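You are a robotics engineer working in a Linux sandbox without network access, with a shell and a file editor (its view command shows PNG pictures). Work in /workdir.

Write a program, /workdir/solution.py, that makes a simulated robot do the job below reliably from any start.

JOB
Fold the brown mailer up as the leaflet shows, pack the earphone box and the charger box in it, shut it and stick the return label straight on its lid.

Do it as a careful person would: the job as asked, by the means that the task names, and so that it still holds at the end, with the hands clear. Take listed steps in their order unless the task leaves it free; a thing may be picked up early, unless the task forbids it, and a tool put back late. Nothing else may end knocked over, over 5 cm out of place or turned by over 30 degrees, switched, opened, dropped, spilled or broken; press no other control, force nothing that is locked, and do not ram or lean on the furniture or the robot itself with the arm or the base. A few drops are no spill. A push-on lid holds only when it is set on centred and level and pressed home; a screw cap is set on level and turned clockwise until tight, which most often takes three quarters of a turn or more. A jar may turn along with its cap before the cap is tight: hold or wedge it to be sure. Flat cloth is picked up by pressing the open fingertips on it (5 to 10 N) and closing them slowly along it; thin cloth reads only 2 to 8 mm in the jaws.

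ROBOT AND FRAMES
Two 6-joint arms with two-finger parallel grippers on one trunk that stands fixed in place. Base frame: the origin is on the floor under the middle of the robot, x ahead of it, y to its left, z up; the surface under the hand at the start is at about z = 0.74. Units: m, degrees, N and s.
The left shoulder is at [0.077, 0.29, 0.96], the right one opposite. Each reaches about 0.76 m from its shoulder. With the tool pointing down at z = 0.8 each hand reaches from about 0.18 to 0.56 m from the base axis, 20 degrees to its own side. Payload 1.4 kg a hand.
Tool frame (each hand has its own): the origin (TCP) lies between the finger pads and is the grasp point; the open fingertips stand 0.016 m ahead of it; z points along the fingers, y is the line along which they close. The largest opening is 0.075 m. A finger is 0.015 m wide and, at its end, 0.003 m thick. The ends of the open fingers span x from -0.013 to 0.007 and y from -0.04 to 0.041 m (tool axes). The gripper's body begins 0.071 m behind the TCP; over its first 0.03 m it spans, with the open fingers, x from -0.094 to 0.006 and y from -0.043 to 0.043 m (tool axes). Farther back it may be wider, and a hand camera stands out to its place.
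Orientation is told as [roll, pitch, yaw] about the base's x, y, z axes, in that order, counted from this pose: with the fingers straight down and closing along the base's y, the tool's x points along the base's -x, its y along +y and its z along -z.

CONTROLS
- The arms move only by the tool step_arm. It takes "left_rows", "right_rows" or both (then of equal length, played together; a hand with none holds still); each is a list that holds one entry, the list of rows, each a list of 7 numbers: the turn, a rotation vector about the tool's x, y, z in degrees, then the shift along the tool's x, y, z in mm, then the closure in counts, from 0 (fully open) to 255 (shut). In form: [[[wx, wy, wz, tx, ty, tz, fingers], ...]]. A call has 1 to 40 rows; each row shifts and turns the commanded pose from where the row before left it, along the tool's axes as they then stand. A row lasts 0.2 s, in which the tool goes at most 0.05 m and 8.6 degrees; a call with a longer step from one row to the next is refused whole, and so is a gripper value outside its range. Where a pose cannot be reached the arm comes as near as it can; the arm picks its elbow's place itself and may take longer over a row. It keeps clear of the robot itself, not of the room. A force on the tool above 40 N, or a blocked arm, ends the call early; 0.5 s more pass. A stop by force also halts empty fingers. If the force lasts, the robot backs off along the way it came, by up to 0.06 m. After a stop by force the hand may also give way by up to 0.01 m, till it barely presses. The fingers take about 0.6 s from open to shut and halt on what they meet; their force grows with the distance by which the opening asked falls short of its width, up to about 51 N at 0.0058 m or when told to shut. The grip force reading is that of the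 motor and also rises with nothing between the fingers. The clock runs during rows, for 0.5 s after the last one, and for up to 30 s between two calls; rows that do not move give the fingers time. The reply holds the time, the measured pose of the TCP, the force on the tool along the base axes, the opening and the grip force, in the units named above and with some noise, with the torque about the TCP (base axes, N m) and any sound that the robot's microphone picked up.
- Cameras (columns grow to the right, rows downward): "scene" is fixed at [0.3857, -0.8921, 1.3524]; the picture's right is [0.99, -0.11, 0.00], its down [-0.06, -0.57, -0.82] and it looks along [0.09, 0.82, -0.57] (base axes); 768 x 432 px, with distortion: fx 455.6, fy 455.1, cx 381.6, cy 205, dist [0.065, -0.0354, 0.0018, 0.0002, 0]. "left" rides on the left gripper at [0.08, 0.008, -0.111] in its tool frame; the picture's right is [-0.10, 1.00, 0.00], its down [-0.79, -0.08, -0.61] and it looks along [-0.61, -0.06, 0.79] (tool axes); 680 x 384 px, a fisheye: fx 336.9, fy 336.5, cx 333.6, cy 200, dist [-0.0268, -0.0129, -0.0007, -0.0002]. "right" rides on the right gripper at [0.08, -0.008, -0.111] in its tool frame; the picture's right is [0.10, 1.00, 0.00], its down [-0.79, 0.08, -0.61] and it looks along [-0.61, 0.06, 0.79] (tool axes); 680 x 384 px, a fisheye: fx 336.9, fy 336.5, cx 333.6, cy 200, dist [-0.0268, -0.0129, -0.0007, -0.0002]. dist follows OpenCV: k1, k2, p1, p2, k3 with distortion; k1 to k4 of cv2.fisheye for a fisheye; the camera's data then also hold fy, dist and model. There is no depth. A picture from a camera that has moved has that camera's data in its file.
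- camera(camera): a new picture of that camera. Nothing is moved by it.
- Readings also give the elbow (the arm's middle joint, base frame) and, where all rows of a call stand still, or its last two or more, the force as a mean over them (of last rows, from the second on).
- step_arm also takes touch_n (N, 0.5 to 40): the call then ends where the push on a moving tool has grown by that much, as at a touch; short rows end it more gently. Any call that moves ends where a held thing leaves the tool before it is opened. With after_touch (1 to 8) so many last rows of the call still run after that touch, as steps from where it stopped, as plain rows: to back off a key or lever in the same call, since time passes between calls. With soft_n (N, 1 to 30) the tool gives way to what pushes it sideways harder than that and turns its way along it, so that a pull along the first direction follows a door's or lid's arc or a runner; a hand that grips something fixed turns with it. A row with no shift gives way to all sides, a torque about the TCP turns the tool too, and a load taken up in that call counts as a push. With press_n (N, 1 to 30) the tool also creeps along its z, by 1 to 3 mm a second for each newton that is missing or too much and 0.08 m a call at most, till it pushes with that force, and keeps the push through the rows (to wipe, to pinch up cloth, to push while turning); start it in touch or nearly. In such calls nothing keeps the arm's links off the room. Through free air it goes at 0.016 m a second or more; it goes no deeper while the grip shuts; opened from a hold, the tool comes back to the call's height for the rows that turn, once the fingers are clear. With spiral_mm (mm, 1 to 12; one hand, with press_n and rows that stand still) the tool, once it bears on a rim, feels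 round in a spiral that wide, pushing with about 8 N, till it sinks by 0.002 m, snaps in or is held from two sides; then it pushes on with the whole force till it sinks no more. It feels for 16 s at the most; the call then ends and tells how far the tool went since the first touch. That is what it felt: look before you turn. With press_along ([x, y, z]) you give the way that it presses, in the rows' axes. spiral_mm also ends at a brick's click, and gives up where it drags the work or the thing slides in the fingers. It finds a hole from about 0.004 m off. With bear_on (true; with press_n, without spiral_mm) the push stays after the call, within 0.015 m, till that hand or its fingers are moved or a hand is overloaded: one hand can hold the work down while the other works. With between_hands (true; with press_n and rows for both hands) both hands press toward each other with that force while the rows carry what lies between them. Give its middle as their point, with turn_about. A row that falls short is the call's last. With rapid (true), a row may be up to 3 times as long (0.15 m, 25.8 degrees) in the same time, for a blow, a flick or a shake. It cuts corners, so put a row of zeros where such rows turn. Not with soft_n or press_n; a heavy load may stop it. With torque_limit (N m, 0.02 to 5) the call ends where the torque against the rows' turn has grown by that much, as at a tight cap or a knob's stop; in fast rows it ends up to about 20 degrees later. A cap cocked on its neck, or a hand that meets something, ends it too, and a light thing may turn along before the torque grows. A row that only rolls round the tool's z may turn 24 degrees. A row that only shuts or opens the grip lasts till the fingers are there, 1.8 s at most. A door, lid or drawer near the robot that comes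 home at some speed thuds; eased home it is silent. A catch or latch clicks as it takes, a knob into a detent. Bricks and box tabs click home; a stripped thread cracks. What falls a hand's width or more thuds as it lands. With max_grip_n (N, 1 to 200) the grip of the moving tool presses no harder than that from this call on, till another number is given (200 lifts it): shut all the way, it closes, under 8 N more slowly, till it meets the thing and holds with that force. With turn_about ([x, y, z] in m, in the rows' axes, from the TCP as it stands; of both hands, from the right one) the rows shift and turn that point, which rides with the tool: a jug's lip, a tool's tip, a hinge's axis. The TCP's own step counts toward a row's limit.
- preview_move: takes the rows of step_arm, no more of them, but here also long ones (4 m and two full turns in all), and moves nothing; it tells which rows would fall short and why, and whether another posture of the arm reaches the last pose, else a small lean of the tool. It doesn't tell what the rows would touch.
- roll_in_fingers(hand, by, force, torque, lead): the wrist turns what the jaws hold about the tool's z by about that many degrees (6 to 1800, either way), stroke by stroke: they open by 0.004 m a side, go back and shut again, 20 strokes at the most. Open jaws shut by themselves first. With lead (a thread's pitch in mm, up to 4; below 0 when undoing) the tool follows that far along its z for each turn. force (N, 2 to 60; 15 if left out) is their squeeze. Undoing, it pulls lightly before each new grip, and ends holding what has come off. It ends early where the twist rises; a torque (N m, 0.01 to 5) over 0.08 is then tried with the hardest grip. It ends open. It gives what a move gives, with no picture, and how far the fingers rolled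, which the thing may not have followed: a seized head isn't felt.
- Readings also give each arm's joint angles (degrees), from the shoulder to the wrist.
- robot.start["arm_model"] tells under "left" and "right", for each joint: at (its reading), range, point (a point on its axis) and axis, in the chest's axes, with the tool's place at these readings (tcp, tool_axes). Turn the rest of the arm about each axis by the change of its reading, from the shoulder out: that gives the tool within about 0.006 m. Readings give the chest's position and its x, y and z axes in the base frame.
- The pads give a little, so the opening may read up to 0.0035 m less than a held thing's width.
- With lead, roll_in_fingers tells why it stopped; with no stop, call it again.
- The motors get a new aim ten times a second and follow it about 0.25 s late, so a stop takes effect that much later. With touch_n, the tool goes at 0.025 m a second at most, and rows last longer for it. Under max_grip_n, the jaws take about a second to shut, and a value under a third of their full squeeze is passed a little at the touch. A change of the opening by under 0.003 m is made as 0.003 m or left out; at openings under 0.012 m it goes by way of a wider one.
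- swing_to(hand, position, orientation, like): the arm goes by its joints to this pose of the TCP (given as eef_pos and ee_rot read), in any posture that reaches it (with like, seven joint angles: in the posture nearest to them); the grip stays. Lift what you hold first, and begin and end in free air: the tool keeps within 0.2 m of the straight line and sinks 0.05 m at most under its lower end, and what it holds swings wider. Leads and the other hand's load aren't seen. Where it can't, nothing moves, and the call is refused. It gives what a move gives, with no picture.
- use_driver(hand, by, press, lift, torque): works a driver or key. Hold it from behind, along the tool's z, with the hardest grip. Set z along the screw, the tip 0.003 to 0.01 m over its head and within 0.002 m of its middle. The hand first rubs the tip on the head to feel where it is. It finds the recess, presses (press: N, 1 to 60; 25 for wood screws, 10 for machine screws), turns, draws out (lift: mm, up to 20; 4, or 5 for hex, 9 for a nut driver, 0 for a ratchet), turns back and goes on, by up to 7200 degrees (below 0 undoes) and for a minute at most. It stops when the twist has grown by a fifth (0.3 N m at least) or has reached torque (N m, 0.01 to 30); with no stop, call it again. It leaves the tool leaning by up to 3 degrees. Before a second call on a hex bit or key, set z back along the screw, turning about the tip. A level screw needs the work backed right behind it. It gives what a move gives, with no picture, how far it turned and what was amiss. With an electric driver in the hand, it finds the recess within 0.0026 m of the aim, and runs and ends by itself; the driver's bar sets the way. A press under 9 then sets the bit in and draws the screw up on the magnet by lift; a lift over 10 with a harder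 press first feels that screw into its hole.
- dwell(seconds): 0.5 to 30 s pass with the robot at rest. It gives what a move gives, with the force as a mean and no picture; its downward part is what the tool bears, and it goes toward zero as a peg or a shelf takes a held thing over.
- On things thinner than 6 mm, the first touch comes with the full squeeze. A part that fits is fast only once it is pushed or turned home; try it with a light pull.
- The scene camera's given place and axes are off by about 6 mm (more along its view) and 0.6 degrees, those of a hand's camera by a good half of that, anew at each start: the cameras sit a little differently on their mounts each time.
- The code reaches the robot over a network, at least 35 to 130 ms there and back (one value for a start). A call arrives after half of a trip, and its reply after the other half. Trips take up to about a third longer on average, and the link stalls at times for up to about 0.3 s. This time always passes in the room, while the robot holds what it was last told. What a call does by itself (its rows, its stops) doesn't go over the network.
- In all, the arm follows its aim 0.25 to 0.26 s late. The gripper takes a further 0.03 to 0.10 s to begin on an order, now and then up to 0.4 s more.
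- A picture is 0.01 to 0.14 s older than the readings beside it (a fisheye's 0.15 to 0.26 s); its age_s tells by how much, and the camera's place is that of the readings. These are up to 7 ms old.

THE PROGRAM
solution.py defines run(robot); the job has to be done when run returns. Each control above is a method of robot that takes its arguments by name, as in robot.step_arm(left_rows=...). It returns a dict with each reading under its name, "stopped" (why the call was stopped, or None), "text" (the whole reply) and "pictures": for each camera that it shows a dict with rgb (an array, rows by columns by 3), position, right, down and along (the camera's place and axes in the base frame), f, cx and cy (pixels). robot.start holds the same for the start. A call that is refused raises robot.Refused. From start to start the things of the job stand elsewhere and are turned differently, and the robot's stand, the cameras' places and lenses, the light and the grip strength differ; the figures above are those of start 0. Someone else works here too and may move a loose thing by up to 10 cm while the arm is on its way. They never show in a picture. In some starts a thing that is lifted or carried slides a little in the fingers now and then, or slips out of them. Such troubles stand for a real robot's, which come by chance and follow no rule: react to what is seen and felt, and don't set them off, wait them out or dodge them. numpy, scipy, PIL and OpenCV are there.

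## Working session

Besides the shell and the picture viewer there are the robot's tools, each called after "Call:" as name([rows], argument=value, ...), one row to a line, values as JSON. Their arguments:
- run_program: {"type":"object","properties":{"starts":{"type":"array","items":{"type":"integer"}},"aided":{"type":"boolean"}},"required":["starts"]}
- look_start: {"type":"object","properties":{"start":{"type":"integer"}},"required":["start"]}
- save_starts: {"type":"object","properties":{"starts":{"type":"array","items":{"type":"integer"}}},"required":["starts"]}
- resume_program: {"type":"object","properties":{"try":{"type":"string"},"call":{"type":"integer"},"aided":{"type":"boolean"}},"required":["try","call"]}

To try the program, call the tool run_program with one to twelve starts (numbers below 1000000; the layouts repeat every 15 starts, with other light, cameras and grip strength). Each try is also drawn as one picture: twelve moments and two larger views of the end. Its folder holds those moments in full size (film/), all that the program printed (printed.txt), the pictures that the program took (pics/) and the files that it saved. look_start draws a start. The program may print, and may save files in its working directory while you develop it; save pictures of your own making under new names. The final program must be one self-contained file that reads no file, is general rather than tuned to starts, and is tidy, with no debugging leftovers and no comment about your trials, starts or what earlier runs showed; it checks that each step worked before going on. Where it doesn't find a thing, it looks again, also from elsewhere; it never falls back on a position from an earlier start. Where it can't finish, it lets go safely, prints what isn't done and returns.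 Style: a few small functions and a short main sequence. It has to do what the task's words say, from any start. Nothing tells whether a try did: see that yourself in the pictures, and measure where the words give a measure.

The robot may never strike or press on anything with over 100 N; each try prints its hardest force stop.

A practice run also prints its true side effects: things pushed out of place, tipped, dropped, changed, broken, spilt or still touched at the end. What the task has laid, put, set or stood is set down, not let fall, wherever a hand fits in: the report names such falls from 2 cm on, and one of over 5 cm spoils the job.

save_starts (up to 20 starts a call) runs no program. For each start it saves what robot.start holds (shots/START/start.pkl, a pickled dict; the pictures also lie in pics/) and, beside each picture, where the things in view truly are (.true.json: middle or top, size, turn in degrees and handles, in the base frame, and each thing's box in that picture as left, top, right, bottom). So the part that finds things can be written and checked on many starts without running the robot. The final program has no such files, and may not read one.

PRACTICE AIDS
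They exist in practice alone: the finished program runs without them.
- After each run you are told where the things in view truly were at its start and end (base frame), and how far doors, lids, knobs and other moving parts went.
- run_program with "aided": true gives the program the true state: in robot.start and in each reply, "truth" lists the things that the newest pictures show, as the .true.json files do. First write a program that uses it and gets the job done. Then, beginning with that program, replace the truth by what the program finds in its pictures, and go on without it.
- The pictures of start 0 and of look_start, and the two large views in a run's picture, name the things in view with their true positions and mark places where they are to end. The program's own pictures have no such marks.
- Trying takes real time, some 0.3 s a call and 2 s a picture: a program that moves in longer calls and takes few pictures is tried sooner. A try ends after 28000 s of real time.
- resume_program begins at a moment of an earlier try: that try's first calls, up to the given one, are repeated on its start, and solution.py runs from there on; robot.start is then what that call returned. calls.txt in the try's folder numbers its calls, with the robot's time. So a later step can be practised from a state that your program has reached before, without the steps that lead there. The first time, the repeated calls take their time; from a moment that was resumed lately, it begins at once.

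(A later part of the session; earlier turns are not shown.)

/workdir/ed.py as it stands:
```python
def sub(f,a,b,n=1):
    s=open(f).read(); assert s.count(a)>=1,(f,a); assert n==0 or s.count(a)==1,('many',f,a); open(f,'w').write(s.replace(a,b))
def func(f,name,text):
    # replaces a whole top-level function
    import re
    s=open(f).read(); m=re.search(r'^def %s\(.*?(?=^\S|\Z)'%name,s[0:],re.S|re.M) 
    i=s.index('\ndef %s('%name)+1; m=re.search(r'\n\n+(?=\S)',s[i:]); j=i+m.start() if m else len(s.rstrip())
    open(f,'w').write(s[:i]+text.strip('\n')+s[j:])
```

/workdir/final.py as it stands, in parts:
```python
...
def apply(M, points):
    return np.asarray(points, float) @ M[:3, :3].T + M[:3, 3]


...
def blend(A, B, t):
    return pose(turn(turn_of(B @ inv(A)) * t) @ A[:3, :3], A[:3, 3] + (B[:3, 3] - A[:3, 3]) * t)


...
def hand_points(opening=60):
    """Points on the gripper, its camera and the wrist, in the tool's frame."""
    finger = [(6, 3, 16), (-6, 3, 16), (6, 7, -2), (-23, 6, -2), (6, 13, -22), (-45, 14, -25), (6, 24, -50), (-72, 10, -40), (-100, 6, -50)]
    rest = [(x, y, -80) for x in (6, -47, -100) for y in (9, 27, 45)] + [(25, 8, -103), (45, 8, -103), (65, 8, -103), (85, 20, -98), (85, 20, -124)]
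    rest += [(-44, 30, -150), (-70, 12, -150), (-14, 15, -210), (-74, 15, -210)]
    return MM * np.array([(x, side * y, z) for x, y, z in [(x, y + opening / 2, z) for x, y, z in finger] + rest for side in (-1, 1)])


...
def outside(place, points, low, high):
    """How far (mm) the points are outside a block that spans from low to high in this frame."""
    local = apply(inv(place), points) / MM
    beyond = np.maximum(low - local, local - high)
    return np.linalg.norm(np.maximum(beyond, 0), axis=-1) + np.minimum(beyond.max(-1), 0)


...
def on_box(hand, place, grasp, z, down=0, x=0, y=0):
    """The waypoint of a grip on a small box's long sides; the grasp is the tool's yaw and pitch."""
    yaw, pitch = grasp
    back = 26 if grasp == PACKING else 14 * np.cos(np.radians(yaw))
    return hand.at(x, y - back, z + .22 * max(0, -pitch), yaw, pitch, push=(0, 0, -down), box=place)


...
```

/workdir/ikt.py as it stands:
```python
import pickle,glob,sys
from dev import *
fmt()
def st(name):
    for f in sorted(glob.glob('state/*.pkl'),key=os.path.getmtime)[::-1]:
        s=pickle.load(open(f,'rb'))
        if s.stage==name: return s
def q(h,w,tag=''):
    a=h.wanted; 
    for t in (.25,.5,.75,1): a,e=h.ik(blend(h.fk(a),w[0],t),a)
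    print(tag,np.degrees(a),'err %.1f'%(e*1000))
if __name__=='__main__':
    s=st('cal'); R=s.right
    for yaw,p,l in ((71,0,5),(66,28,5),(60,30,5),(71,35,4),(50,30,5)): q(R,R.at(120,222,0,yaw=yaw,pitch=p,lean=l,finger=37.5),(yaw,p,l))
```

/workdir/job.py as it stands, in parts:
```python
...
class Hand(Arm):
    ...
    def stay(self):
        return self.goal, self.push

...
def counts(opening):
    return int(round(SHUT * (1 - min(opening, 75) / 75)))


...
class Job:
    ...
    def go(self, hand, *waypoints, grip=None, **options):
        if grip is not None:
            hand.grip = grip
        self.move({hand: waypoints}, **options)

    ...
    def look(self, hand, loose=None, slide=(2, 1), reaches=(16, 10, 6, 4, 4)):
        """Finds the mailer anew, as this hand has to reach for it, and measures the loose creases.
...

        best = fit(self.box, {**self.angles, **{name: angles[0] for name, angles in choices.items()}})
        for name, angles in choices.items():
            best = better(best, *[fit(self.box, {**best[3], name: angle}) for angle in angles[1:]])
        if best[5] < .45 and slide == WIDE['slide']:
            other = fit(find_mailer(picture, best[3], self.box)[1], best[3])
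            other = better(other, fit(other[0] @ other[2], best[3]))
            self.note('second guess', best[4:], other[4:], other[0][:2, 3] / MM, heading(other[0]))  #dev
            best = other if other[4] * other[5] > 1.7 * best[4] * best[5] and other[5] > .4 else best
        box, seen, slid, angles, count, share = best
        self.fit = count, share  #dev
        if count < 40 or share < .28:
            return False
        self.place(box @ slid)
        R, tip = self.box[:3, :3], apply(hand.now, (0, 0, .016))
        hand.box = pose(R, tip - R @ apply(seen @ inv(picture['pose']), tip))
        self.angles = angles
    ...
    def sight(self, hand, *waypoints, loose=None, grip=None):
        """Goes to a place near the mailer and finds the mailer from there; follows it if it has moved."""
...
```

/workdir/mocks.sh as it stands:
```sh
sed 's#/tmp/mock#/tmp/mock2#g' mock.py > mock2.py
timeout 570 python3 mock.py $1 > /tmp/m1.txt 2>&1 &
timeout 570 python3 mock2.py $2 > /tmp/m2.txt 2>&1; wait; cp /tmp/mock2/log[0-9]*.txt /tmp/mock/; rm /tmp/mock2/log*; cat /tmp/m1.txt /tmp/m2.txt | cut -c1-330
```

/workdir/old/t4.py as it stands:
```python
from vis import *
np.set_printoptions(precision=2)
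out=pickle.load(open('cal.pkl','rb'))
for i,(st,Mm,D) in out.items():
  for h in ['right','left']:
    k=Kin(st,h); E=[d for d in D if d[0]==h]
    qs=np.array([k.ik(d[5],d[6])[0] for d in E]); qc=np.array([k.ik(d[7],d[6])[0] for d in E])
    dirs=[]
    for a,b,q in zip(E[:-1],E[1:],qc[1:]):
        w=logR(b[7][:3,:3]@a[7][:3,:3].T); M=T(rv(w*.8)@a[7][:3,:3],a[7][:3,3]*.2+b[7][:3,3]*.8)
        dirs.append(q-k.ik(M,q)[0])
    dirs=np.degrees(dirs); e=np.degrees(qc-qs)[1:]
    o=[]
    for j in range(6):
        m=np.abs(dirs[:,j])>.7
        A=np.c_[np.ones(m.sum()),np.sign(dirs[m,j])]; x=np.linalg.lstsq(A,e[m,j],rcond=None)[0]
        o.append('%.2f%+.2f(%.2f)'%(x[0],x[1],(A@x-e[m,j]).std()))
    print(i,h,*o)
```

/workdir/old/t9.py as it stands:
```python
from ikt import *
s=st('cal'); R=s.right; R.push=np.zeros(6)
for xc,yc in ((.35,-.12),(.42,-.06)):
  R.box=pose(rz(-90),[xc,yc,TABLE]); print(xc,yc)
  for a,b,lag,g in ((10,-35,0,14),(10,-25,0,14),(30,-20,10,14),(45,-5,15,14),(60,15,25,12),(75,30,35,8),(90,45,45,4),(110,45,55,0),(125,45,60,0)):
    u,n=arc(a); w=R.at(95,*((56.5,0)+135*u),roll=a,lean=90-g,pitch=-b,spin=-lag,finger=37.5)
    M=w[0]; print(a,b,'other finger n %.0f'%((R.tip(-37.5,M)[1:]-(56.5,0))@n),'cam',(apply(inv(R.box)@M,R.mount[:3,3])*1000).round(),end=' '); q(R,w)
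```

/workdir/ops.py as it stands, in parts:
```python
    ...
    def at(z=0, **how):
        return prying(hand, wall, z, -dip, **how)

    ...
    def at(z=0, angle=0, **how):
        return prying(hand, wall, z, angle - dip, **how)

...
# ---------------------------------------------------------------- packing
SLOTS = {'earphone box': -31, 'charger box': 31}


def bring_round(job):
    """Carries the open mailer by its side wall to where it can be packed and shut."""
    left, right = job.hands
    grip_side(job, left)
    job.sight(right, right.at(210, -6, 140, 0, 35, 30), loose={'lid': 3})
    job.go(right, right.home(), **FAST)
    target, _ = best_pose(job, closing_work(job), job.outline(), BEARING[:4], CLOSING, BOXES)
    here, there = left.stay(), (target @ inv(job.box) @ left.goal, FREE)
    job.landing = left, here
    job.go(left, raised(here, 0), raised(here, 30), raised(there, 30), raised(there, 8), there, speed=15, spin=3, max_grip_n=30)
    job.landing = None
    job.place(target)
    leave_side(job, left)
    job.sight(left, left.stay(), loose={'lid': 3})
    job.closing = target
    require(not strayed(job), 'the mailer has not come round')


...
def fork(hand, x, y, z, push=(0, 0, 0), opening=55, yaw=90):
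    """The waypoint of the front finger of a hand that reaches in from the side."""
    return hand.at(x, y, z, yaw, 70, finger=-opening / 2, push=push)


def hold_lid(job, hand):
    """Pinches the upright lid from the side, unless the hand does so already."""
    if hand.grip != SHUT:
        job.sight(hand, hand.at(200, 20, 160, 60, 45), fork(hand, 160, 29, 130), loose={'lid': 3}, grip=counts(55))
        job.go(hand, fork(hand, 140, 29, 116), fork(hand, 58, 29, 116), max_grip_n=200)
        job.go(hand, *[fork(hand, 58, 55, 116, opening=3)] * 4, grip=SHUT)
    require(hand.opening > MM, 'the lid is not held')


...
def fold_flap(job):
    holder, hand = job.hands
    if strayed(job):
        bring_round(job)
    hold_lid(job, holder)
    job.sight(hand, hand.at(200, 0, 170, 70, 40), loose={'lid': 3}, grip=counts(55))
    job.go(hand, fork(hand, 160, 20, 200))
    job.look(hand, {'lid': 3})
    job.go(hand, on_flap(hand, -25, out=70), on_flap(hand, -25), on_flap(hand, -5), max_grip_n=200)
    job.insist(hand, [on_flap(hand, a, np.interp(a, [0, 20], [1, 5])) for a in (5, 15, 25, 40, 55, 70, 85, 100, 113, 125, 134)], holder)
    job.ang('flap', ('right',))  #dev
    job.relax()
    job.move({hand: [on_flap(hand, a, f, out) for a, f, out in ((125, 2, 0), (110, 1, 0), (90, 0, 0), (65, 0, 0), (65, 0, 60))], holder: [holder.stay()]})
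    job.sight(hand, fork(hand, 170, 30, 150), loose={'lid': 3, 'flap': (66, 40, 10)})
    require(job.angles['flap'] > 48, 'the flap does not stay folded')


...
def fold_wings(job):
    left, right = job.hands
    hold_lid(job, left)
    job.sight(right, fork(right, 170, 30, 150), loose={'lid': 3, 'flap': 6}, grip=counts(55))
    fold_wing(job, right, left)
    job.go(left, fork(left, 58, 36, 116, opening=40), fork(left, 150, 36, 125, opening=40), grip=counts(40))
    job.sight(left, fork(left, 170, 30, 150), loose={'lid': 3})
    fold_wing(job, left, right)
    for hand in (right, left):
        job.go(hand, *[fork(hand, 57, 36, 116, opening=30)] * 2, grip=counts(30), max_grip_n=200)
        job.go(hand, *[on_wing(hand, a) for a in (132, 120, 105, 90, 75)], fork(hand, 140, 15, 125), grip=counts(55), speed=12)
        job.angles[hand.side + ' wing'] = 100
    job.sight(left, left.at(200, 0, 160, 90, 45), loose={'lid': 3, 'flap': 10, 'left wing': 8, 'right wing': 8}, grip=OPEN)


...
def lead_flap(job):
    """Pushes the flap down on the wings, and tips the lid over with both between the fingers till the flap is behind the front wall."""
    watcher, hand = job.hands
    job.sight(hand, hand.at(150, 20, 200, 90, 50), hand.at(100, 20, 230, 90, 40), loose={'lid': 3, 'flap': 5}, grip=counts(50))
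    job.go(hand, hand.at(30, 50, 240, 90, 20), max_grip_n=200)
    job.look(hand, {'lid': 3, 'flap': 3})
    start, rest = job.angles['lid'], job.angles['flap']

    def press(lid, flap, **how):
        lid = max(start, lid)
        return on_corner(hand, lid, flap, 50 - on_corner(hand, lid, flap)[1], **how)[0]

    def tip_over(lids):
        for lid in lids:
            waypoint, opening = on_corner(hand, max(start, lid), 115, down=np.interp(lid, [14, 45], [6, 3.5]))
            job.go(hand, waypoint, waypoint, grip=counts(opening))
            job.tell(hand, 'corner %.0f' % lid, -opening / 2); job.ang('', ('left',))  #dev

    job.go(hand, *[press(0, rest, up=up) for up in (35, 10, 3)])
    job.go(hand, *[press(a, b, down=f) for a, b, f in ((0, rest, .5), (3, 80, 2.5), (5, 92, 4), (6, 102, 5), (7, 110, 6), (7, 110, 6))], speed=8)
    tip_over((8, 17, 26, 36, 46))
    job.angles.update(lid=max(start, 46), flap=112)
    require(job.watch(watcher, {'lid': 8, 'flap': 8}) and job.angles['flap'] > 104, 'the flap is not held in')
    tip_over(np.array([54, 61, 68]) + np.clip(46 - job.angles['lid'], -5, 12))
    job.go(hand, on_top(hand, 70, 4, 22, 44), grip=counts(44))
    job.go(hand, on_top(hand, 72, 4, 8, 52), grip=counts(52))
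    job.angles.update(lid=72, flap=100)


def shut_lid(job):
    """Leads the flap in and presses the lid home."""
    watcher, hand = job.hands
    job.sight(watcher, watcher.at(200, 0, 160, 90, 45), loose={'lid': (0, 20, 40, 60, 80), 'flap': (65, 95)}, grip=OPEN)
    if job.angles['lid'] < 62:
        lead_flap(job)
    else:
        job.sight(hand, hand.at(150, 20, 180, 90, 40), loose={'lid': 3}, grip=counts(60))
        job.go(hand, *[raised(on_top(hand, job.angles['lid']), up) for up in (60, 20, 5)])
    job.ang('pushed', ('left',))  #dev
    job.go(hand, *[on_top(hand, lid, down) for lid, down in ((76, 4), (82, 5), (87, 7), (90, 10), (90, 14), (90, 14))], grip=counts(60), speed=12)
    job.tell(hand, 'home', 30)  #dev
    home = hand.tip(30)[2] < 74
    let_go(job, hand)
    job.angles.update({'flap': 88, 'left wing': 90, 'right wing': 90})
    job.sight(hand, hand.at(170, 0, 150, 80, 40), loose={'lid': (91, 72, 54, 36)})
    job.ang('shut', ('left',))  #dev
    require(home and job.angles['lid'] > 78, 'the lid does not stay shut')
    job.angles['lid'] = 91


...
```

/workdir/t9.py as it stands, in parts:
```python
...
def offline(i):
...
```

View /workdir/pics/a.png

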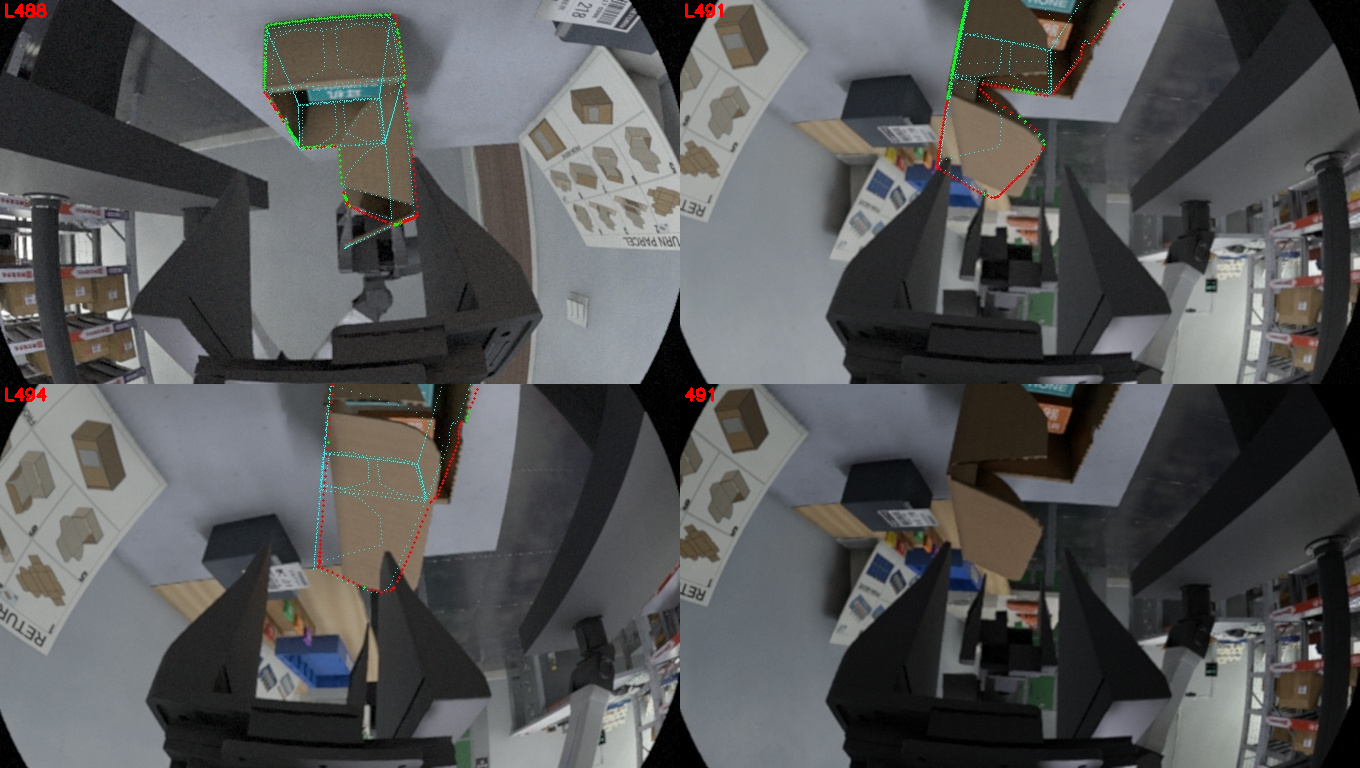

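```bash
cd /workdir; for f in runs/07[0-9]_*/log.txt runs/08*/log.txt; do grep -A1 "second guess" $f | grep -v "^--" | sed 's/np.float64//g; s/\(0\.[0-9][0-9]\)[0-9]*/\1/g' | paste - - | cut -c1-230; done; echo; for f in runs/08[1-3]*/log.txt; do grep "^look" $f | awk -v f=$f '{s=($4=="BAD")?$6:$5; n=($4=="BAD")?$5:$4; if (s<0.52||n<65) print substr(f,6,12), $0}' | cut -c1-200; done
```

```text
  523 second guess (5, (0.02)) (84, (0.43)) [ 384. -132.] -134.9952727858857	look 523 l  84 0.43 d [-60.4 -45.8  -3.3] box [ 414. -102.] -147 true [434. -89.] -147.0 lid 1(0)
  495 second guess (99, (0.35)) (192, (0.77)) [390. -84.] -102.69267368396476	look 495 r  192 0.77 d [  2.  -12.2   1.4] box [389. -78.] -104 true [395. -87.] -103.0 lid 17(19)
  386 second guess (3, (0.01)) (3, (0.01)) [ 444. -270.] -72.11266868148981	look 386 l BAD 3 0.02 d [-0.3 -0.1  0.2] box [367. -18.] -96 true [ 316. -185.] -107.0 lid -1(-0)
  404 second guess (5, (0.03)) (33, (0.17)) [ 348. -114.] -111.11266868148981	look 404 l BAD 5 0.03 d [-0.1  0.   0.1] box [367. -18.] -96 true [ 319. -197.] -109.0 lid -1(?)
  414 second guess (91, (0.30)) (149, (0.38)) [ 324. -192.] -99.11266868148981	look 414 l  91 0.30 d [33.5 13.1 -1.9] box [350. -49.] -97 true [ 319. -197.] -109.0 lid -0(-1)
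  417 second guess (94, (0.33)) (121, (0.31)) [ 324. -204.] -96.69365842879583	look 417 l  94 0.33 d [25.3  8.  -0.3] box [342. -75.] -95 true [ 319. -197.] -109.0 lid 0(-1)
  420 second guess (89, (0.31)) (80, (0.20)) [ 330. -192.] -95.28692921088104	look 420 l  89 0.32 d [14.8 10.   0.2] box [338. -93.] -93 true [ 319. -197.] -109.0 lid 0(?)
  437 second guess (76, (0.27)) (69, (0.25)) [ 336. -168.] -92.92309551924433	look 437 l BAD 76 0.28 d [0.  0.1 0. ] box [338. -93.] -93 true [ 319. -197.] -109.0 lid 0(-1)
  421 second guess (105, (0.39)) (113, (0.42)) [384. -84.] -97.76734044135736	look 421 l  105 0.40 d [-4.1  3.2  2.6] box [392. -73.] -95 true [400. -59.] -102.0 lid -3(1)
  217 second guess (50, (0.16)) (22, (0.06)) [ 423.3 -228.3] -61.62537276968145	look 217 l BAD 50 0.17 d [-0.7 -0.9 -0. ] box [ 368. -198.] -88 true [ 380. -199.] -89.0 
  149 second guess (54, (0.43)) (55, (0.44)) [ 368.3 -195.9] -91.40174512362589	look 149 r  54 0.44 d [ 5.7 -0.7 -1.2] box [ 368. -196.] -91 true [ 369. -203.] -92.0 
  169 second guess (54, (0.44)) (54, (0.44)) [ 372. -192.] -91.51037944555557	look 169 r  54 0.45 d [ 4.4  0.  -2.3] box [ 366. -197.] -92 true [ 367. -203.] -92.0 
  364 second guess (68, (0.40)) (69, (0.41)) [ 378. -144.] -96.69985336428115	look 364 l  68 0.40 d [ -1.3  12.4 -41.2] box [ 355. -142.] -96 true [ 352. -145.] -95.0 
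  96 second guess (38, (0.27)) (126, (0.79)) [ 360. -234.] -101.45852484932577	look 96 r  126 0.80 d [-27.2   1.4  -0.3] box [ 354. -239.] -101 true [ 349. -234.] -100.0 
  478 second guess (110, (0.37)) (110, (0.37)) [ 445.4 -160. ] -95.34651498958556	look 478 l  110 0.38 d [-3.1 -1.5  0.7] box [ 445. -159.] -96 true [ 424. -149.] -108.0 lid -6(-1)
  306 second guess (118, (0.37)) (227, (0.57)) [366.5 -92.4] -89.30934707649831	look 306 r  227 0.58 d [ 9.  11.6  3.7] box [366. -92.] -89 true [ 367. -104.] -90.0 back 61(67) front 90(?)
  387 second guess (69, (0.43)) (25, (0.28)) [270.5   8.2] -78.61838555211622	look 387 l  69 0.44 d [ -9.5 -16.7   2.9] box [352. -31.] -102 true [351. -42.] -95.0 lid -3(-1)
  482 second guess (112, (0.41)) (117, (0.43)) [354. -42.] -89.79171895133544	look 482 l  112 0.41 d [2.1 7.9 3.4] box [369. -54.] -90 true [357. -48.] -99.0 lid -4(0)
  147 second guess (52, (0.42)) (53, (0.44)) [ 372. -186.] -90.32	look 147 r  52 0.43 d [ 5.7 -0.6 -0.7] box [ 372. -195.] -91 true [ 373. -203.] -91.0 
  254 second guess (149, (0.32)) (133, (0.36)) [ 383.4 -157. ] -98.15799161475593	look 254 r  149 0.33 d [ 3.4  5.7 -0.7] box [ 383. -156.] -98 true [ 389. -164.] -100.0 back 62(63) front 93(90)
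  239 second guess (70, (0.24)) (14, (0.05)) [ 287. -321.] -67.03301174536493	look 239 r BAD 70 0.25 d [-0.3 -0.1  0. ] box [ 412. -283.] -87 true [ 375. -272.] -97.0 back 81(?) lid 0(?) front 78(?)
  267 second guess (14, (0.1)) (0, 0) [ 216. -294.] -105.40146028865814	look 267 r BAD 14 0.10 d [0.3 0.2 0.2] box [ 375. -274.] -96 true [ 375. -271.] -96.0 back 67(47)
  446 second guess (99, (0.37)) (110, (0.41)) [366. -84.] -98.83351924382816	look 446 l  99 0.38 d [-2.9  2.2  0.1] box [394. -66.] -94 true [398. -65.] -101.0 lid -2(0)
  491 second guess (88, (0.43)) (129, (0.50)) [397.  -85.8] -109.97126126886148	look 491 r  129 0.51 d [-8.1  7.4 -2.6] box [396. -88.] -109 true [391. -72.] -98.0 lid -0(0) flap 66(70)
  121 second guess (11, (0.08)) (112, (0.83)) [ 434.4 -201.3] -141.45301084980247	look 121 r  112 0.84 d [-16.8   6.6  -0.3] box [ 434. -201.] -141 true [ 442. -203.] -141.0 
  322 second guess (128, (0.44)) (130, (0.46)) [ 377.8 -148.1] -98.55950219955729	look 322 r  128 0.44 d [-15.6   2.8  -4.9] box [ 378. -147.] -99 true [ 389. -131.] -97.0 back 77(76) front 91(80)

081_start220 look 190 r  52 0.56 d [1.6 1.6 0.3] box [ 374. -222.] -89 true [ 387. -219.] -90.0 back 16(18)
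081_start220 look 458 r  88 0.51 d [-2.7 -0.7 -2.5] box [384. -82.] -100 true [398. -77.] -99.0 lid 2(0) flap 64(69)
081_start221 look 149 r  54 0.44 d [ 5.7 -0.7 -1.2] box [ 368. -196.] -91 true [ 369. -203.] -92.0 
081_start221 look 152 r  46 0.48 d [ 1.4 -1.   0. ] box [ 368. -196.] -91 true [ 369. -203.] -92.0 
081_start221 look 169 r  54 0.45 d [ 4.4  0.  -2.3] box [ 366. -197.] -92 true [ 367. -203.] -92.0 
081_start221 look 172 r  50 0.52 d [ 1.  -1.7 -0.1] box [ 367. -197.] -91 true [ 367. -203.] -92.0 
081_start221 look 209 r  46 0.51 d [ 1.   0.6 -0.4] box [ 371. -201.] -90 true [ 372. -203.] -91.0 back 16(16)
081_start221 look 276 r  257 0.51 d [ 9.2 15.1  3.1] box [ 379. -149.] -99 true [ 388. -163.] -100.0 back 60(64) front 89(90)
081_start221 look 364 l  68 0.40 d [ -1.3  12.4 -41.2] box [ 355. -142.] -96 true [ 352. -145.] -95.0 
081_start221 look 367 l  75 0.45 d [ 0.8  5.5 -7.2] box [ 349. -141.] -95 true [ 352. -145.] -95.0 
081_start222 look 140 r  63 0.69 d [ 0.9 -0.4 -0.7] box [ 342. -199.] -92 true [ 337. -196.] -90.0 
081_start222 look 153 r  62 0.71 d [ 0.2 -0.4 -1.9] box [ 343. -200.] -92 true [ 337. -196.] -90.0 
081_start222 look 190 r  54 0.57 d [ 2.6 -1.4 -0.3] box [ 348. -203.] -90 true [ 342. -197.] -89.0 back 16(17)
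081_start222 look 207 r  60 0.68 d [-3.7 -6.8 -1.2] box [ 394. -272.] -93 true [ 388. -262.] -92.0 
081_start222 look 210 r  55 0.65 d [-5.1 -1.7  0. ] box [ 401. -285.] -95 true [ 396. -275.] -94.0 
081_start222 look 408 r  104 0.49 d [ 0.8 -1.8 -0.4] box [ 430. -145.] -105 true [ 420. -143.] -104.0 lid -0(-0)
081_start222 look 449 l  126 0.45 d [-3.2  1.2  0.3] box [ 433. -156.] -100 true [ 421. -141.] -108.0 lid -6(-0)
081_start222 look 478 l  110 0.38 d [-3.1 -1.5  0.7] box [ 445. -159.] -96 true [ 424. -149.] -108.0 lid -6(-1)
082_start234 look 218 r  64 0.70 d [ 3.   0.5 -0.3] box [ 342. -180.] -89 true [ 336. -178.] -90.0 back 14(15)
082_start234 look 235 r  60 0.78 d [3.1 1.5 0.4] box [ 382. -211.] -92 true [ 370. -206.] -92.0 
082_start234 look 238 r  52 0.74 d [-0.3 -2.3 -0.6] box [ 395. -219.] -93 true [ 384. -215.] -93.0 
082_start234 look 241 r  52 0.75 d [ 0.2 -0.2  0.1] box [ 396. -219.] -94 true [ 386. -216.] -94.0 
082_start234 look 387 l  69 0.44 d [ -9.5 -16.7   2.9] box [352. -31.] -102 true [351. -42.] -95.0 lid -3(-1)
082_start234 look 443 r  116 0.48 d [ 2.2 -1.2 -0.4] box [359. -41.] -96 true [349. -50.] -96.0 lid -1(0)
082_start234 look 482 l  112 0.41 d [2.1 7.9 3.4] box [369. -54.] -90 true [357. -48.] -99.0 lid -4(0)
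082_start236 look 147 r  52 0.43 d [ 5.7 -0.6 -0.7] box [ 372. -195.] -91 true [ 373. -203.] -91.0 
082_start236 look 150 r  45 0.47 d [-2.6 -1.5  0.3] box [ 372. -196.] -90 true [ 373. -203.] -91.0 
082_start236 look 187 r  48 0.53 d [ 1.8  1.2 -2.2] box [ 378. -202.] -88 true [ 378. -203.] -90.0 back 15(16)
082_start236 look 254 r  149 0.33 d [ 3.4  5.7 -0.7] box [ 383. -156.] -98 true [ 389. -164.] -100.0 back 62(63) front 93(90)
082_start236 look 493 r  78 0.46 d [ 2.4  1.4 -0.3] box [395. -88.] -106 true [398. -94.] -104.0 lid -0(0) flap 67(68)
082_start236 look 496 r  55 0.62 d [ 2.  -1.9  0.3] box [396. -88.] -105 true [398. -94.] -104.0 lid 0(0) flap 67(68)
082_start243 look 239 r BAD 70 0.25 d [-0.3 -0.1  0. ] box [ 412. -283.] -87 true [ 375. -272.] -97.0 back 81(?) lid 0(?) front 78(?)
082_start243 look 260 l  134 0.51 d [ 1.5 -0.3 -2. ] box [ 372. -276.] -97 true [ 375. -271.] -96.0 
082_start243 look 267 r BAD 14 0.10 d [0.3 0.2 0.2] box [ 375. -274.] -96 true [ 375. -271.] -96.0 back 67(47)
082_start247 look 147 r  58 0.54 d [-2.6 -0.9 -0. ] box [ 370. -195.] -90 true [ 379. -200.] -91.0 
082_start247 look 167 r  61 0.58 d [ 0.6 -1.2 -2. ] box [ 369. -194.] -91 true [ 378. -199.] -91.0 
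082_start247 look 204 r  51 0.55 d [ 2.  -1.  -0.7] box [ 375. -200.] -89 true [ 384. -200.] -90.0 back 15(16)
082_start247 look 446 l  99 0.38 d [-2.9  2.2  0.1] box [394. -66.] -94 true [398. -65.] -101.0 lid -2(0)
083_start300 look 224 r  61 0.64 d [ 3.8  2.8 -0.7] box [ 376. -222.] -88 true [ 381. -213.] -88.0 back 14(16)
083_start300 look 491 r  129 0.51 d [-8.1  7.4 -2.6] box [396. -88.] -109 true [391. -72.] -98.0 lid -0(0) flap 66(70)
083_start300 look 494 r BAD 5 0.06 d [-0.2 -0.3 -0. ] box [396. -88.] -109 true [391. -72.] -98.0 lid -0(0) flap 66(70)
083_start301 look 132 r  64 0.67 d [ 1.6 -1.9 -1. ] box [ 371. -217.] -90 true [ 376. -222.] -90.0 
083_start301 look 463 r  61 0.60 d [-0.  -1.2 -1.9] box [383. -70.] -99 true [391. -79.] -99.0 lid 0(-0) flap 115(70)
083_start302 look 225 r  63 0.68 d [ 2.3  1.3 -0.3] box [ 389. -262.] -94 true [ 396. -259.] -94.0 back 15(16)
083_start302 look 478 l  136 0.51 d [-2.8  1.6  2. ] box [377. -33.] -88 true [379. -30.] -94.0 lid -3(0)
083_start304 look 322 r  128 0.44 d [-15.6   2.8  -4.9] box [ 378. -147.] -99 true [ 389. -131.] -97.0 back 77(76) front 91(80)
083_start304 look 381 r  154 0.51 d [-9.1  4.5 -2. ] box [ 356. -129.] -100 true [ 370. -121.] -99.0 back 76(76) front 86(80)
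```

```bash
cd /workdir; python3 - <<'EOF'
import cv2,numpy as np
L=[('081_start222',449),('082_start234',482),('082_start247',446),('083_start302',478),('082_start234',387),('081_start221',364)]
ims=[cv2.imread(f'runs/{r}/look_{n:04d}.jpg') for r,n in L]
for im,(r,n) in zip(ims,L): cv2.putText(im,f'{r} {n}',(5,20),0,.6,(0,0,255),2)
cv2.imwrite('pics/a.png',np.vstack([np.hstack(ims[i:i+2]) for i in (0,2,4)]))
EOF
cat tt.py | head -30
```

```text
from model import *
import glob,time,json
def load(f):
    d=json.load(open(f[:-4]+'.json')); d['rgb']=cv2.imread(f)[...,::-1].copy(); return d
def draw(p,C,A,scale=1):
    im=(255*(p['raw'][...,::-1]/255.)**.7).astype(np.uint8); im=cv2.resize(im,None,fx=scale,fy=scale)
    for z in (CARD/2,):
        for q in project(p,C,carry(A,OWNER,RIM+[0,0,z])): cv2.circle(im,tuple(np.rint((q+.5)*scale).clip(-1e4,1e4).astype(int).tolist()),0,(255,255,0),-1)
    if hasattr(track,'info'):
        o,px,n,f,r=track.info
        for q,ff,rr in zip(px,f,r): cv2.circle(im,tuple(np.rint((q+.5)*scale).astype(int).tolist()),1,(0,255,0) if ff and abs(rr)<1 else (0,0,255),-1)
    return im
if __name__=='__main__':
    fs=sorted(glob.glob('runs/015*/pics/*right.png')); print(fs); print(open(fs[0][:-4]+'.json').read())
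    ims=[]
    for f,a in ((fs[-1],77),(fs[3],30)):
        p=load(f); box=pose(rz(-83),[.382,-.038,TABLE]); t=time.time()
        C,A,n=track(p,inv(box)@camera_pose(p),{'right inner':a-10},{'right inner':20},reaches=(40,30,20,12,8,5,4,4)); print(A,n,time.time()-t)
        ims.append(draw(p,C,A,1))
    cv2.imwrite('pics/a.png',np.hstack(ims))
```

View /workdir/pics/a.png

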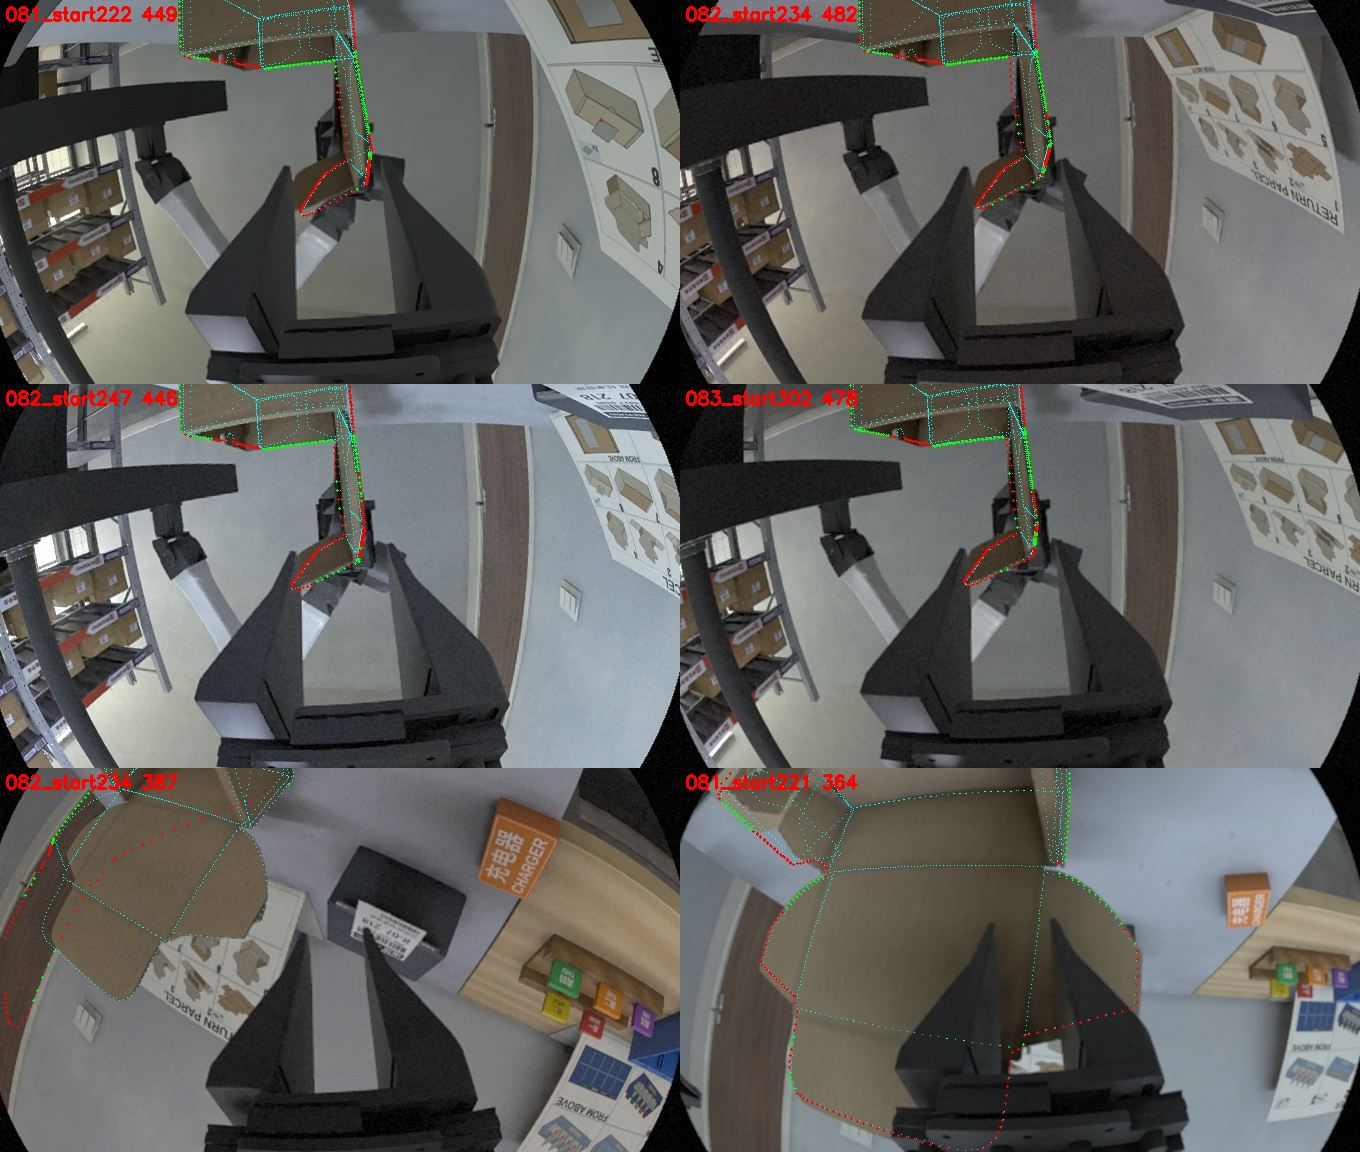

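```bash
cd /workdir; cat > /tmp/e.py <<'EOF'
from ed import *
sub('job.py',"and other[5] > .4 else best","and other[5] > .52 else best")
sub('ops.py','''SLOTS = {'earphone box': -31, 'charger box': 31}
''','''SLOTS = {'earphone box': -31, 'charger box': 31}
VANTAGE = (200, 0, 160, 85, 42)
''')
sub('ops.py',"job.sight(right, right.at(210, -6, 140, 0, 35, 30), loose={'lid': 3})","job.sight(right, right.at(*VANTAGE), loose={'lid': 3})")
sub('ops.py',"job.sight(left, left.stay(), loose={'lid': 3})","job.sight(left, left.at(*VANTAGE), loose={'lid': 3}, grip=OPEN)")
sub('ops.py','''def hold_lid(job, hand):''','''def come_beside(job, hand, y, z, loose):
    """Finds the mailer, brings the hand beside its lid, and looks once more from there."""
    job.sight(hand, hand.at(*VANTAGE), loose={'lid': 3, **loose}, grip=counts(55))
    job.go(hand, fork(hand, 165, y, z))
    job.look(hand, dict.fromkeys(['lid', *loose], 3))


def hold_lid(job, hand):''')
sub('ops.py','''        job.sight(hand, hand.at(200, 20, 160, 60, 45), fork(hand, 160, 29, 130), loose={'lid': 3}, grip=counts(55))
''','''        come_beside(job, hand, 29, 135, {})
''')
sub('ops.py','''    job.sight(hand, hand.at(200, 0, 170, 70, 40), loose={'lid': 3}, grip=counts(55))
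    job.go(hand, fork(hand, 160, 20, 200))
    job.look(hand, {'lid': 3})
''','''    come_beside(job, hand, 20, 200, {})
''')
sub('ops.py','''    job.sight(right, fork(right, 170, 30, 150), loose={'lid': 3, 'flap': 6}, grip=counts(55))
''','''    come_beside(job, right, 30, 150, {'flap': 6})
''')
sub('ops.py','''    job.sight(left, fork(left, 170, 30, 150), loose={'lid': 3})
''','''    come_beside(job, left, 30, 150, {})
''')
sub('ops.py','''    job.sight(left, left.at(200, 0, 160, 90, 45), loose={'lid': 3, 'flap': 10, 'left wing': 8, 'right wing': 8}, grip=OPEN)
''','')
sub('ops.py','''    job.sight(hand, hand.at(150, 20, 200, 90, 50), hand.at(100, 20, 230, 90, 40), loose={'lid': 3, 'flap': 5}, grip=counts(50))
    job.go(hand, hand.at(30, 50, 240, 90, 20), max_grip_n=200)
''','''    job.sight(hand, hand.at(*VANTAGE), loose={'lid': 3, 'flap': 4}, grip=counts(50))
    job.go(hand, hand.at(150, 20, 200, 90, 50), hand.at(100, 20, 230, 90, 40), hand.at(30, 50, 240, 90, 20), max_grip_n=200)
''')
sub('ops.py','''    job.sight(watcher, watcher.at(200, 0, 160, 90, 45), loose={'lid': (0, 20, 40, 60, 80), 'flap': (65, 95)}, grip=OPEN)
''','''    job.angles['flap'] = min(job.angles['flap'], 72)
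    job.sight(watcher, watcher.at(*VANTAGE), loose={'lid': (0, 20, 40, 60, 80) if job.again else 3, 'flap': 4}, grip=OPEN)
''')
EOF
PYTHONPATH=. python3 /tmp/e.py; grep -A3 "DONE pack the charger" runs/08[23]*/log.txt | grep look | cut -c1-170;  grep -B2 "DONE fold the flap" runs/08[23]*/log.txt | grep look | cut -c1-170; sh mocks.sh "5" "8"; grep -h "GAVE\|ALL\|BAD\|Error" /tmp/mock/log5.txt /tmp/mock/log8.txt
```

```text
runs/082_start234/log.txt-look 435 l  387 0.81 d [-1.3 -2.1  2.4] box [360. -39.] -96 true [350. -43.] -96.0 lid -2(-1)
runs/082_start234/log.txt-look 440 r  161 0.64 d [-2.3  3.5  2. ] box [358. -41.] -97 true [349. -49.] -96.0 lid -0(0)
runs/082_start234/log.txt-look 443 r  116 0.48 d [ 2.2 -1.2 -0.4] box [359. -41.] -96 true [349. -50.] -96.0 lid -1(0)
runs/082_start236/log.txt-look 416 l  261 0.78 d [-1.9 -2.3  3.6] box [386. -71.] -104 true [387. -78.] -104.0 lid -1(-0)
runs/082_start236/log.txt-look 422 r  139 0.54 d [-3.4 -0.2  0.7] box [388. -74.] -105 true [387. -83.] -105.0 lid -0(0)
runs/082_start247/log.txt-look 399 l  374 0.73 d [-2.4 -2.   4. ] box [384. -58.] -99 true [389. -61.] -101.0 lid -2(-1)
runs/082_start247/log.txt-look 404 r  165 0.55 d [-3.6  4.4 -1.8] box [380. -59.] -100 true [390. -67.] -100.0 lid -0(0)
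runs/082_start247/log.txt-look 407 r  242 0.68 d [ 1.1 -2.3  2.1] box [380. -59.] -99 true [390. -67.] -99.0 lid -0(0)
runs/083_start300/log.txt-look 416 l  413 0.81 d [-1.  -2.2  3. ] box [381. -58.] -101 true [382. -54.] -100.0 lid -2(-1)
runs/083_start300/log.txt-look 421 r  142 0.55 d [-5.   2.  -0.3] box [380. -62.] -102 true [380. -61.] -101.0 lid 0(0)
runs/083_start300/log.txt-look 424 r  130 0.57 d [ 2.1 -2.2  0.2] box [381. -62.] -101 true [380. -61.] -101.0 lid -0(0)
runs/083_start301/log.txt-look 384 l  399 0.76 d [-1.9 -2.1  2.5] box [379. -59.] -101 true [384. -65.] -101.0 lid -1(-1)
runs/083_start301/log.txt-look 389 r  175 0.67 d [-2.9  4.9 -0.9] box [376. -61.] -101 true [382. -71.] -101.0 lid -1(0)
runs/083_start301/log.txt-look 392 r  127 0.54 d [ 1.4 -1.7  1.3] box [376. -61.] -101 true [382. -71.] -101.0 lid -0(0)
runs/083_start302/log.txt-look 431 l  455 0.92 d [ 1.2 -3.   1.2] box [370. -21.] -92 true [375. -22.] -91.0 lid -1(-1)
runs/083_start302/log.txt-look 436 r  143 0.58 d [-2.3  2.2  3.1] box [369. -22.] -92 true [373. -30.] -91.0 lid -0(-0)
runs/083_start302/log.txt-look 439 r  276 0.78 d [1.6 0.1 0.2] box [369. -22.] -92 true [373. -30.] -91.0 lid -1(-0)
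runs/082_start234/log.txt-look 460 r  203 0.64 d [-4.7 -2.2 -0.1] box [359. -46.] -96 true [353. -50.] -96.0 lid -2(1) flap 68(68)
runs/082_start236/log.txt-look 442 r  186 0.60 d [-4.8 -0.3 -0.1] box [385. -78.] -104 true [388. -85.] -105.0 lid -2(0) flap 68(68)
runs/082_start247/log.txt-look 424 r  182 0.62 d [-4.3 -4.1 -0.3] box [383. -65.] -99 true [395. -69.] -99.0 lid -1(1) flap 69(68)
runs/083_start300/log.txt-look 441 r  192 0.63 d [-4.6  2.9  0.1] box [378. -65.] -101 true [380. -62.] -100.0 lid -3(-0) flap 70(70)
runs/083_start301/log.txt-look 409 r  207 0.69 d [-6.5  2.1 -0.5] box [374. -67.] -101 true [382. -72.] -101.0 lid -2(-0) flap 72(71)
runs/083_start302/log.txt-look 456 r  223 0.76 d [-10.8  -0.9  -2.6] box [370. -32.] -92 true [373. -32.] -91.0 lid -1(0) flap 70(70)
5 t 656 calls 510 real 55 slide/l/room-6 pry/r/room-7 lead_flap/r/room-23 take_label/r/room-5
8 t 610 calls 479 real 52 lead_flap/r/room-1
ALL DONE
ALL DONE
```

```bash
cd /workdir; grep "NEAR\|best pose\|IK SHORT\|park\|drag\|label grasp\|near \|left \|leaflet" /tmp/mock/log5.txt | grep -v DONE | cut -c1-200 | head -50; cat > /tmp/c.py <<'EOF'
import sys; sys.path.insert(0,'/workdir')
from t9 import *
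j=offline(0); h=j.left; h.box=np.eye(4)
for end in ((200,20,160,60,45),VANTAGE):
  for x in (31,):
    A=on_box(h,h.box,PACKING,115,0,x,-20)[0]; B=h.at(*end)[0]
    print([round(min(outside(h.box,apply(blend(A,B,t),hand_points(55)),*b).min() for b in STANDING)) for t in np.linspace(0,1,11)])
EOF
python3 /tmp/c.py
```

```text
  58 sights left 9 9 [0. 0. 0.]
  72 near 0.65 [ 353. -100.] 180.0
  72 left 0.73 [470. 212.] 90.0
  72 leaflet 1.00 [ 859. -100.] 0.0
  72 best pose [ 420. -220.] -95 cost 33 now 457 room -14 @9 clear 31 support 3 free 138
  72 best pose [ 450. -180.] -105 cost 0 now 414 room 21 @2 clear 32 support 18 free 68
  72 best pose [ 430. -100.] -100 cost 16 now 398 room 4 @10 clear 52 support 5 free 139
  72 park charger box (0, 38) [560. 160.] -110 cost 4
  85 park earphone box (0, 12) [420. 160.] -110 cost 4
  NEAR slide l room -6 [ 51. 183. 113.] [40. 78. 13. 42. 90. -0.] [ 19.  -9. 269.]
  IK SHORT 120 2.5 [('l', array([40., 69., 31., 29., 90., -0.])), ('r', array([-17.,  39.,  75.,  48.,  90.,   1.]))]
  NEAR pry r room -7 [ 45. -79.  27.] [ 11.  64.  70.  91.  79. -79.] [-10.  55. 138.]
  IK SHORT 167 3.2 [('r', array([ 11.,  60.,  75.,  87.,  80., -79.]))]
  203 best pose [ 420. -200.] -90 cost 5 now 14 room 16 @20 clear 32 support 11 free 88
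  234 best pose [ 450. -180.] -105 cost 0 now 54 room 21 @2 clear 24 support 18 free 67
  261 best pose [ 450. -180.] -105 cost 0 now 0 room 21 @2 clear 24 support 18 free 67
  286 best pose [ 450. -180.] -105 cost 0 now 0 room 50 @1 clear 165 support 18 free 147
  309 best pose [ 430. -100.] -100 cost 16 now 62 room 4 @10 clear 52 support 5 free 112
  NEAR lead_flap r room -23 [  8.  43. 221.] [ 21.  55.  21.  99.  69. -56.] [-26.  -4. 248.]
  IK SHORT 441 2.8 [('r', array([ 21.,  47.,  42.,  85.,  69., -56.]))]
  459 label grasp right (1, 24) 65 cost 23
  NEAR take_label r room -5 [-242.  158.   74.] [ 48.  93.  14.  13. 130. -58.] [ 20.  -8. 239.]
  IK SHORT 468 2.8 [('r', array([ 48.,  84.,  31.,  -1., 127., -60.]))]
  NEAR take_label r room -5 [-242.  158.   74.] [ 48.  93.  14.  13. 130. -58.] [ 20.  -8. 239.]
  IK SHORT 469 2.8 [('r', array([ 48.,  84.,  31.,  -1., 127., -60.]))]
  NEAR take_label r room -5 [-242.  158.   74.] [ 48.  93.  14.  13. 130. -58.] [ 20.  -8. 239.]
  NEAR take_label r room -5 [-242.  158.   74.] [ 48.  93.  14.  13. 130. -58.] [ 20.  -8. 239.]
  NEAR take_label r room -5 [-242.  158.   74.] [ 48.  93.  14.  13. 130. -58.] [ 20.  -8. 239.]
  NEAR take_label r room -5 [-242.  158.   74.] [ 48.  93.  14.  13. 130. -58.] [ 20.  -8. 239.]
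  IK SHORT 470 2.8 [('r', array([ 48.,  84.,  31.,  -1., 127., -60.]))]
  NEAR take_label r room -4 [-243.  155.   84.] [ 48.  92.  14.  14. 130. -58.] [ 20.  -7. 236.]
  IK SHORT 471 2.3 [('r', array([ 51.,  72.,  31.,  13., 132., -58.]))]
[26, 20, 14, 8, 5, 11, 12, 23, 37, 52, 62]
[26, 20, 14, 10, 7, 10, 13, 13, 20, 32, 46]
```

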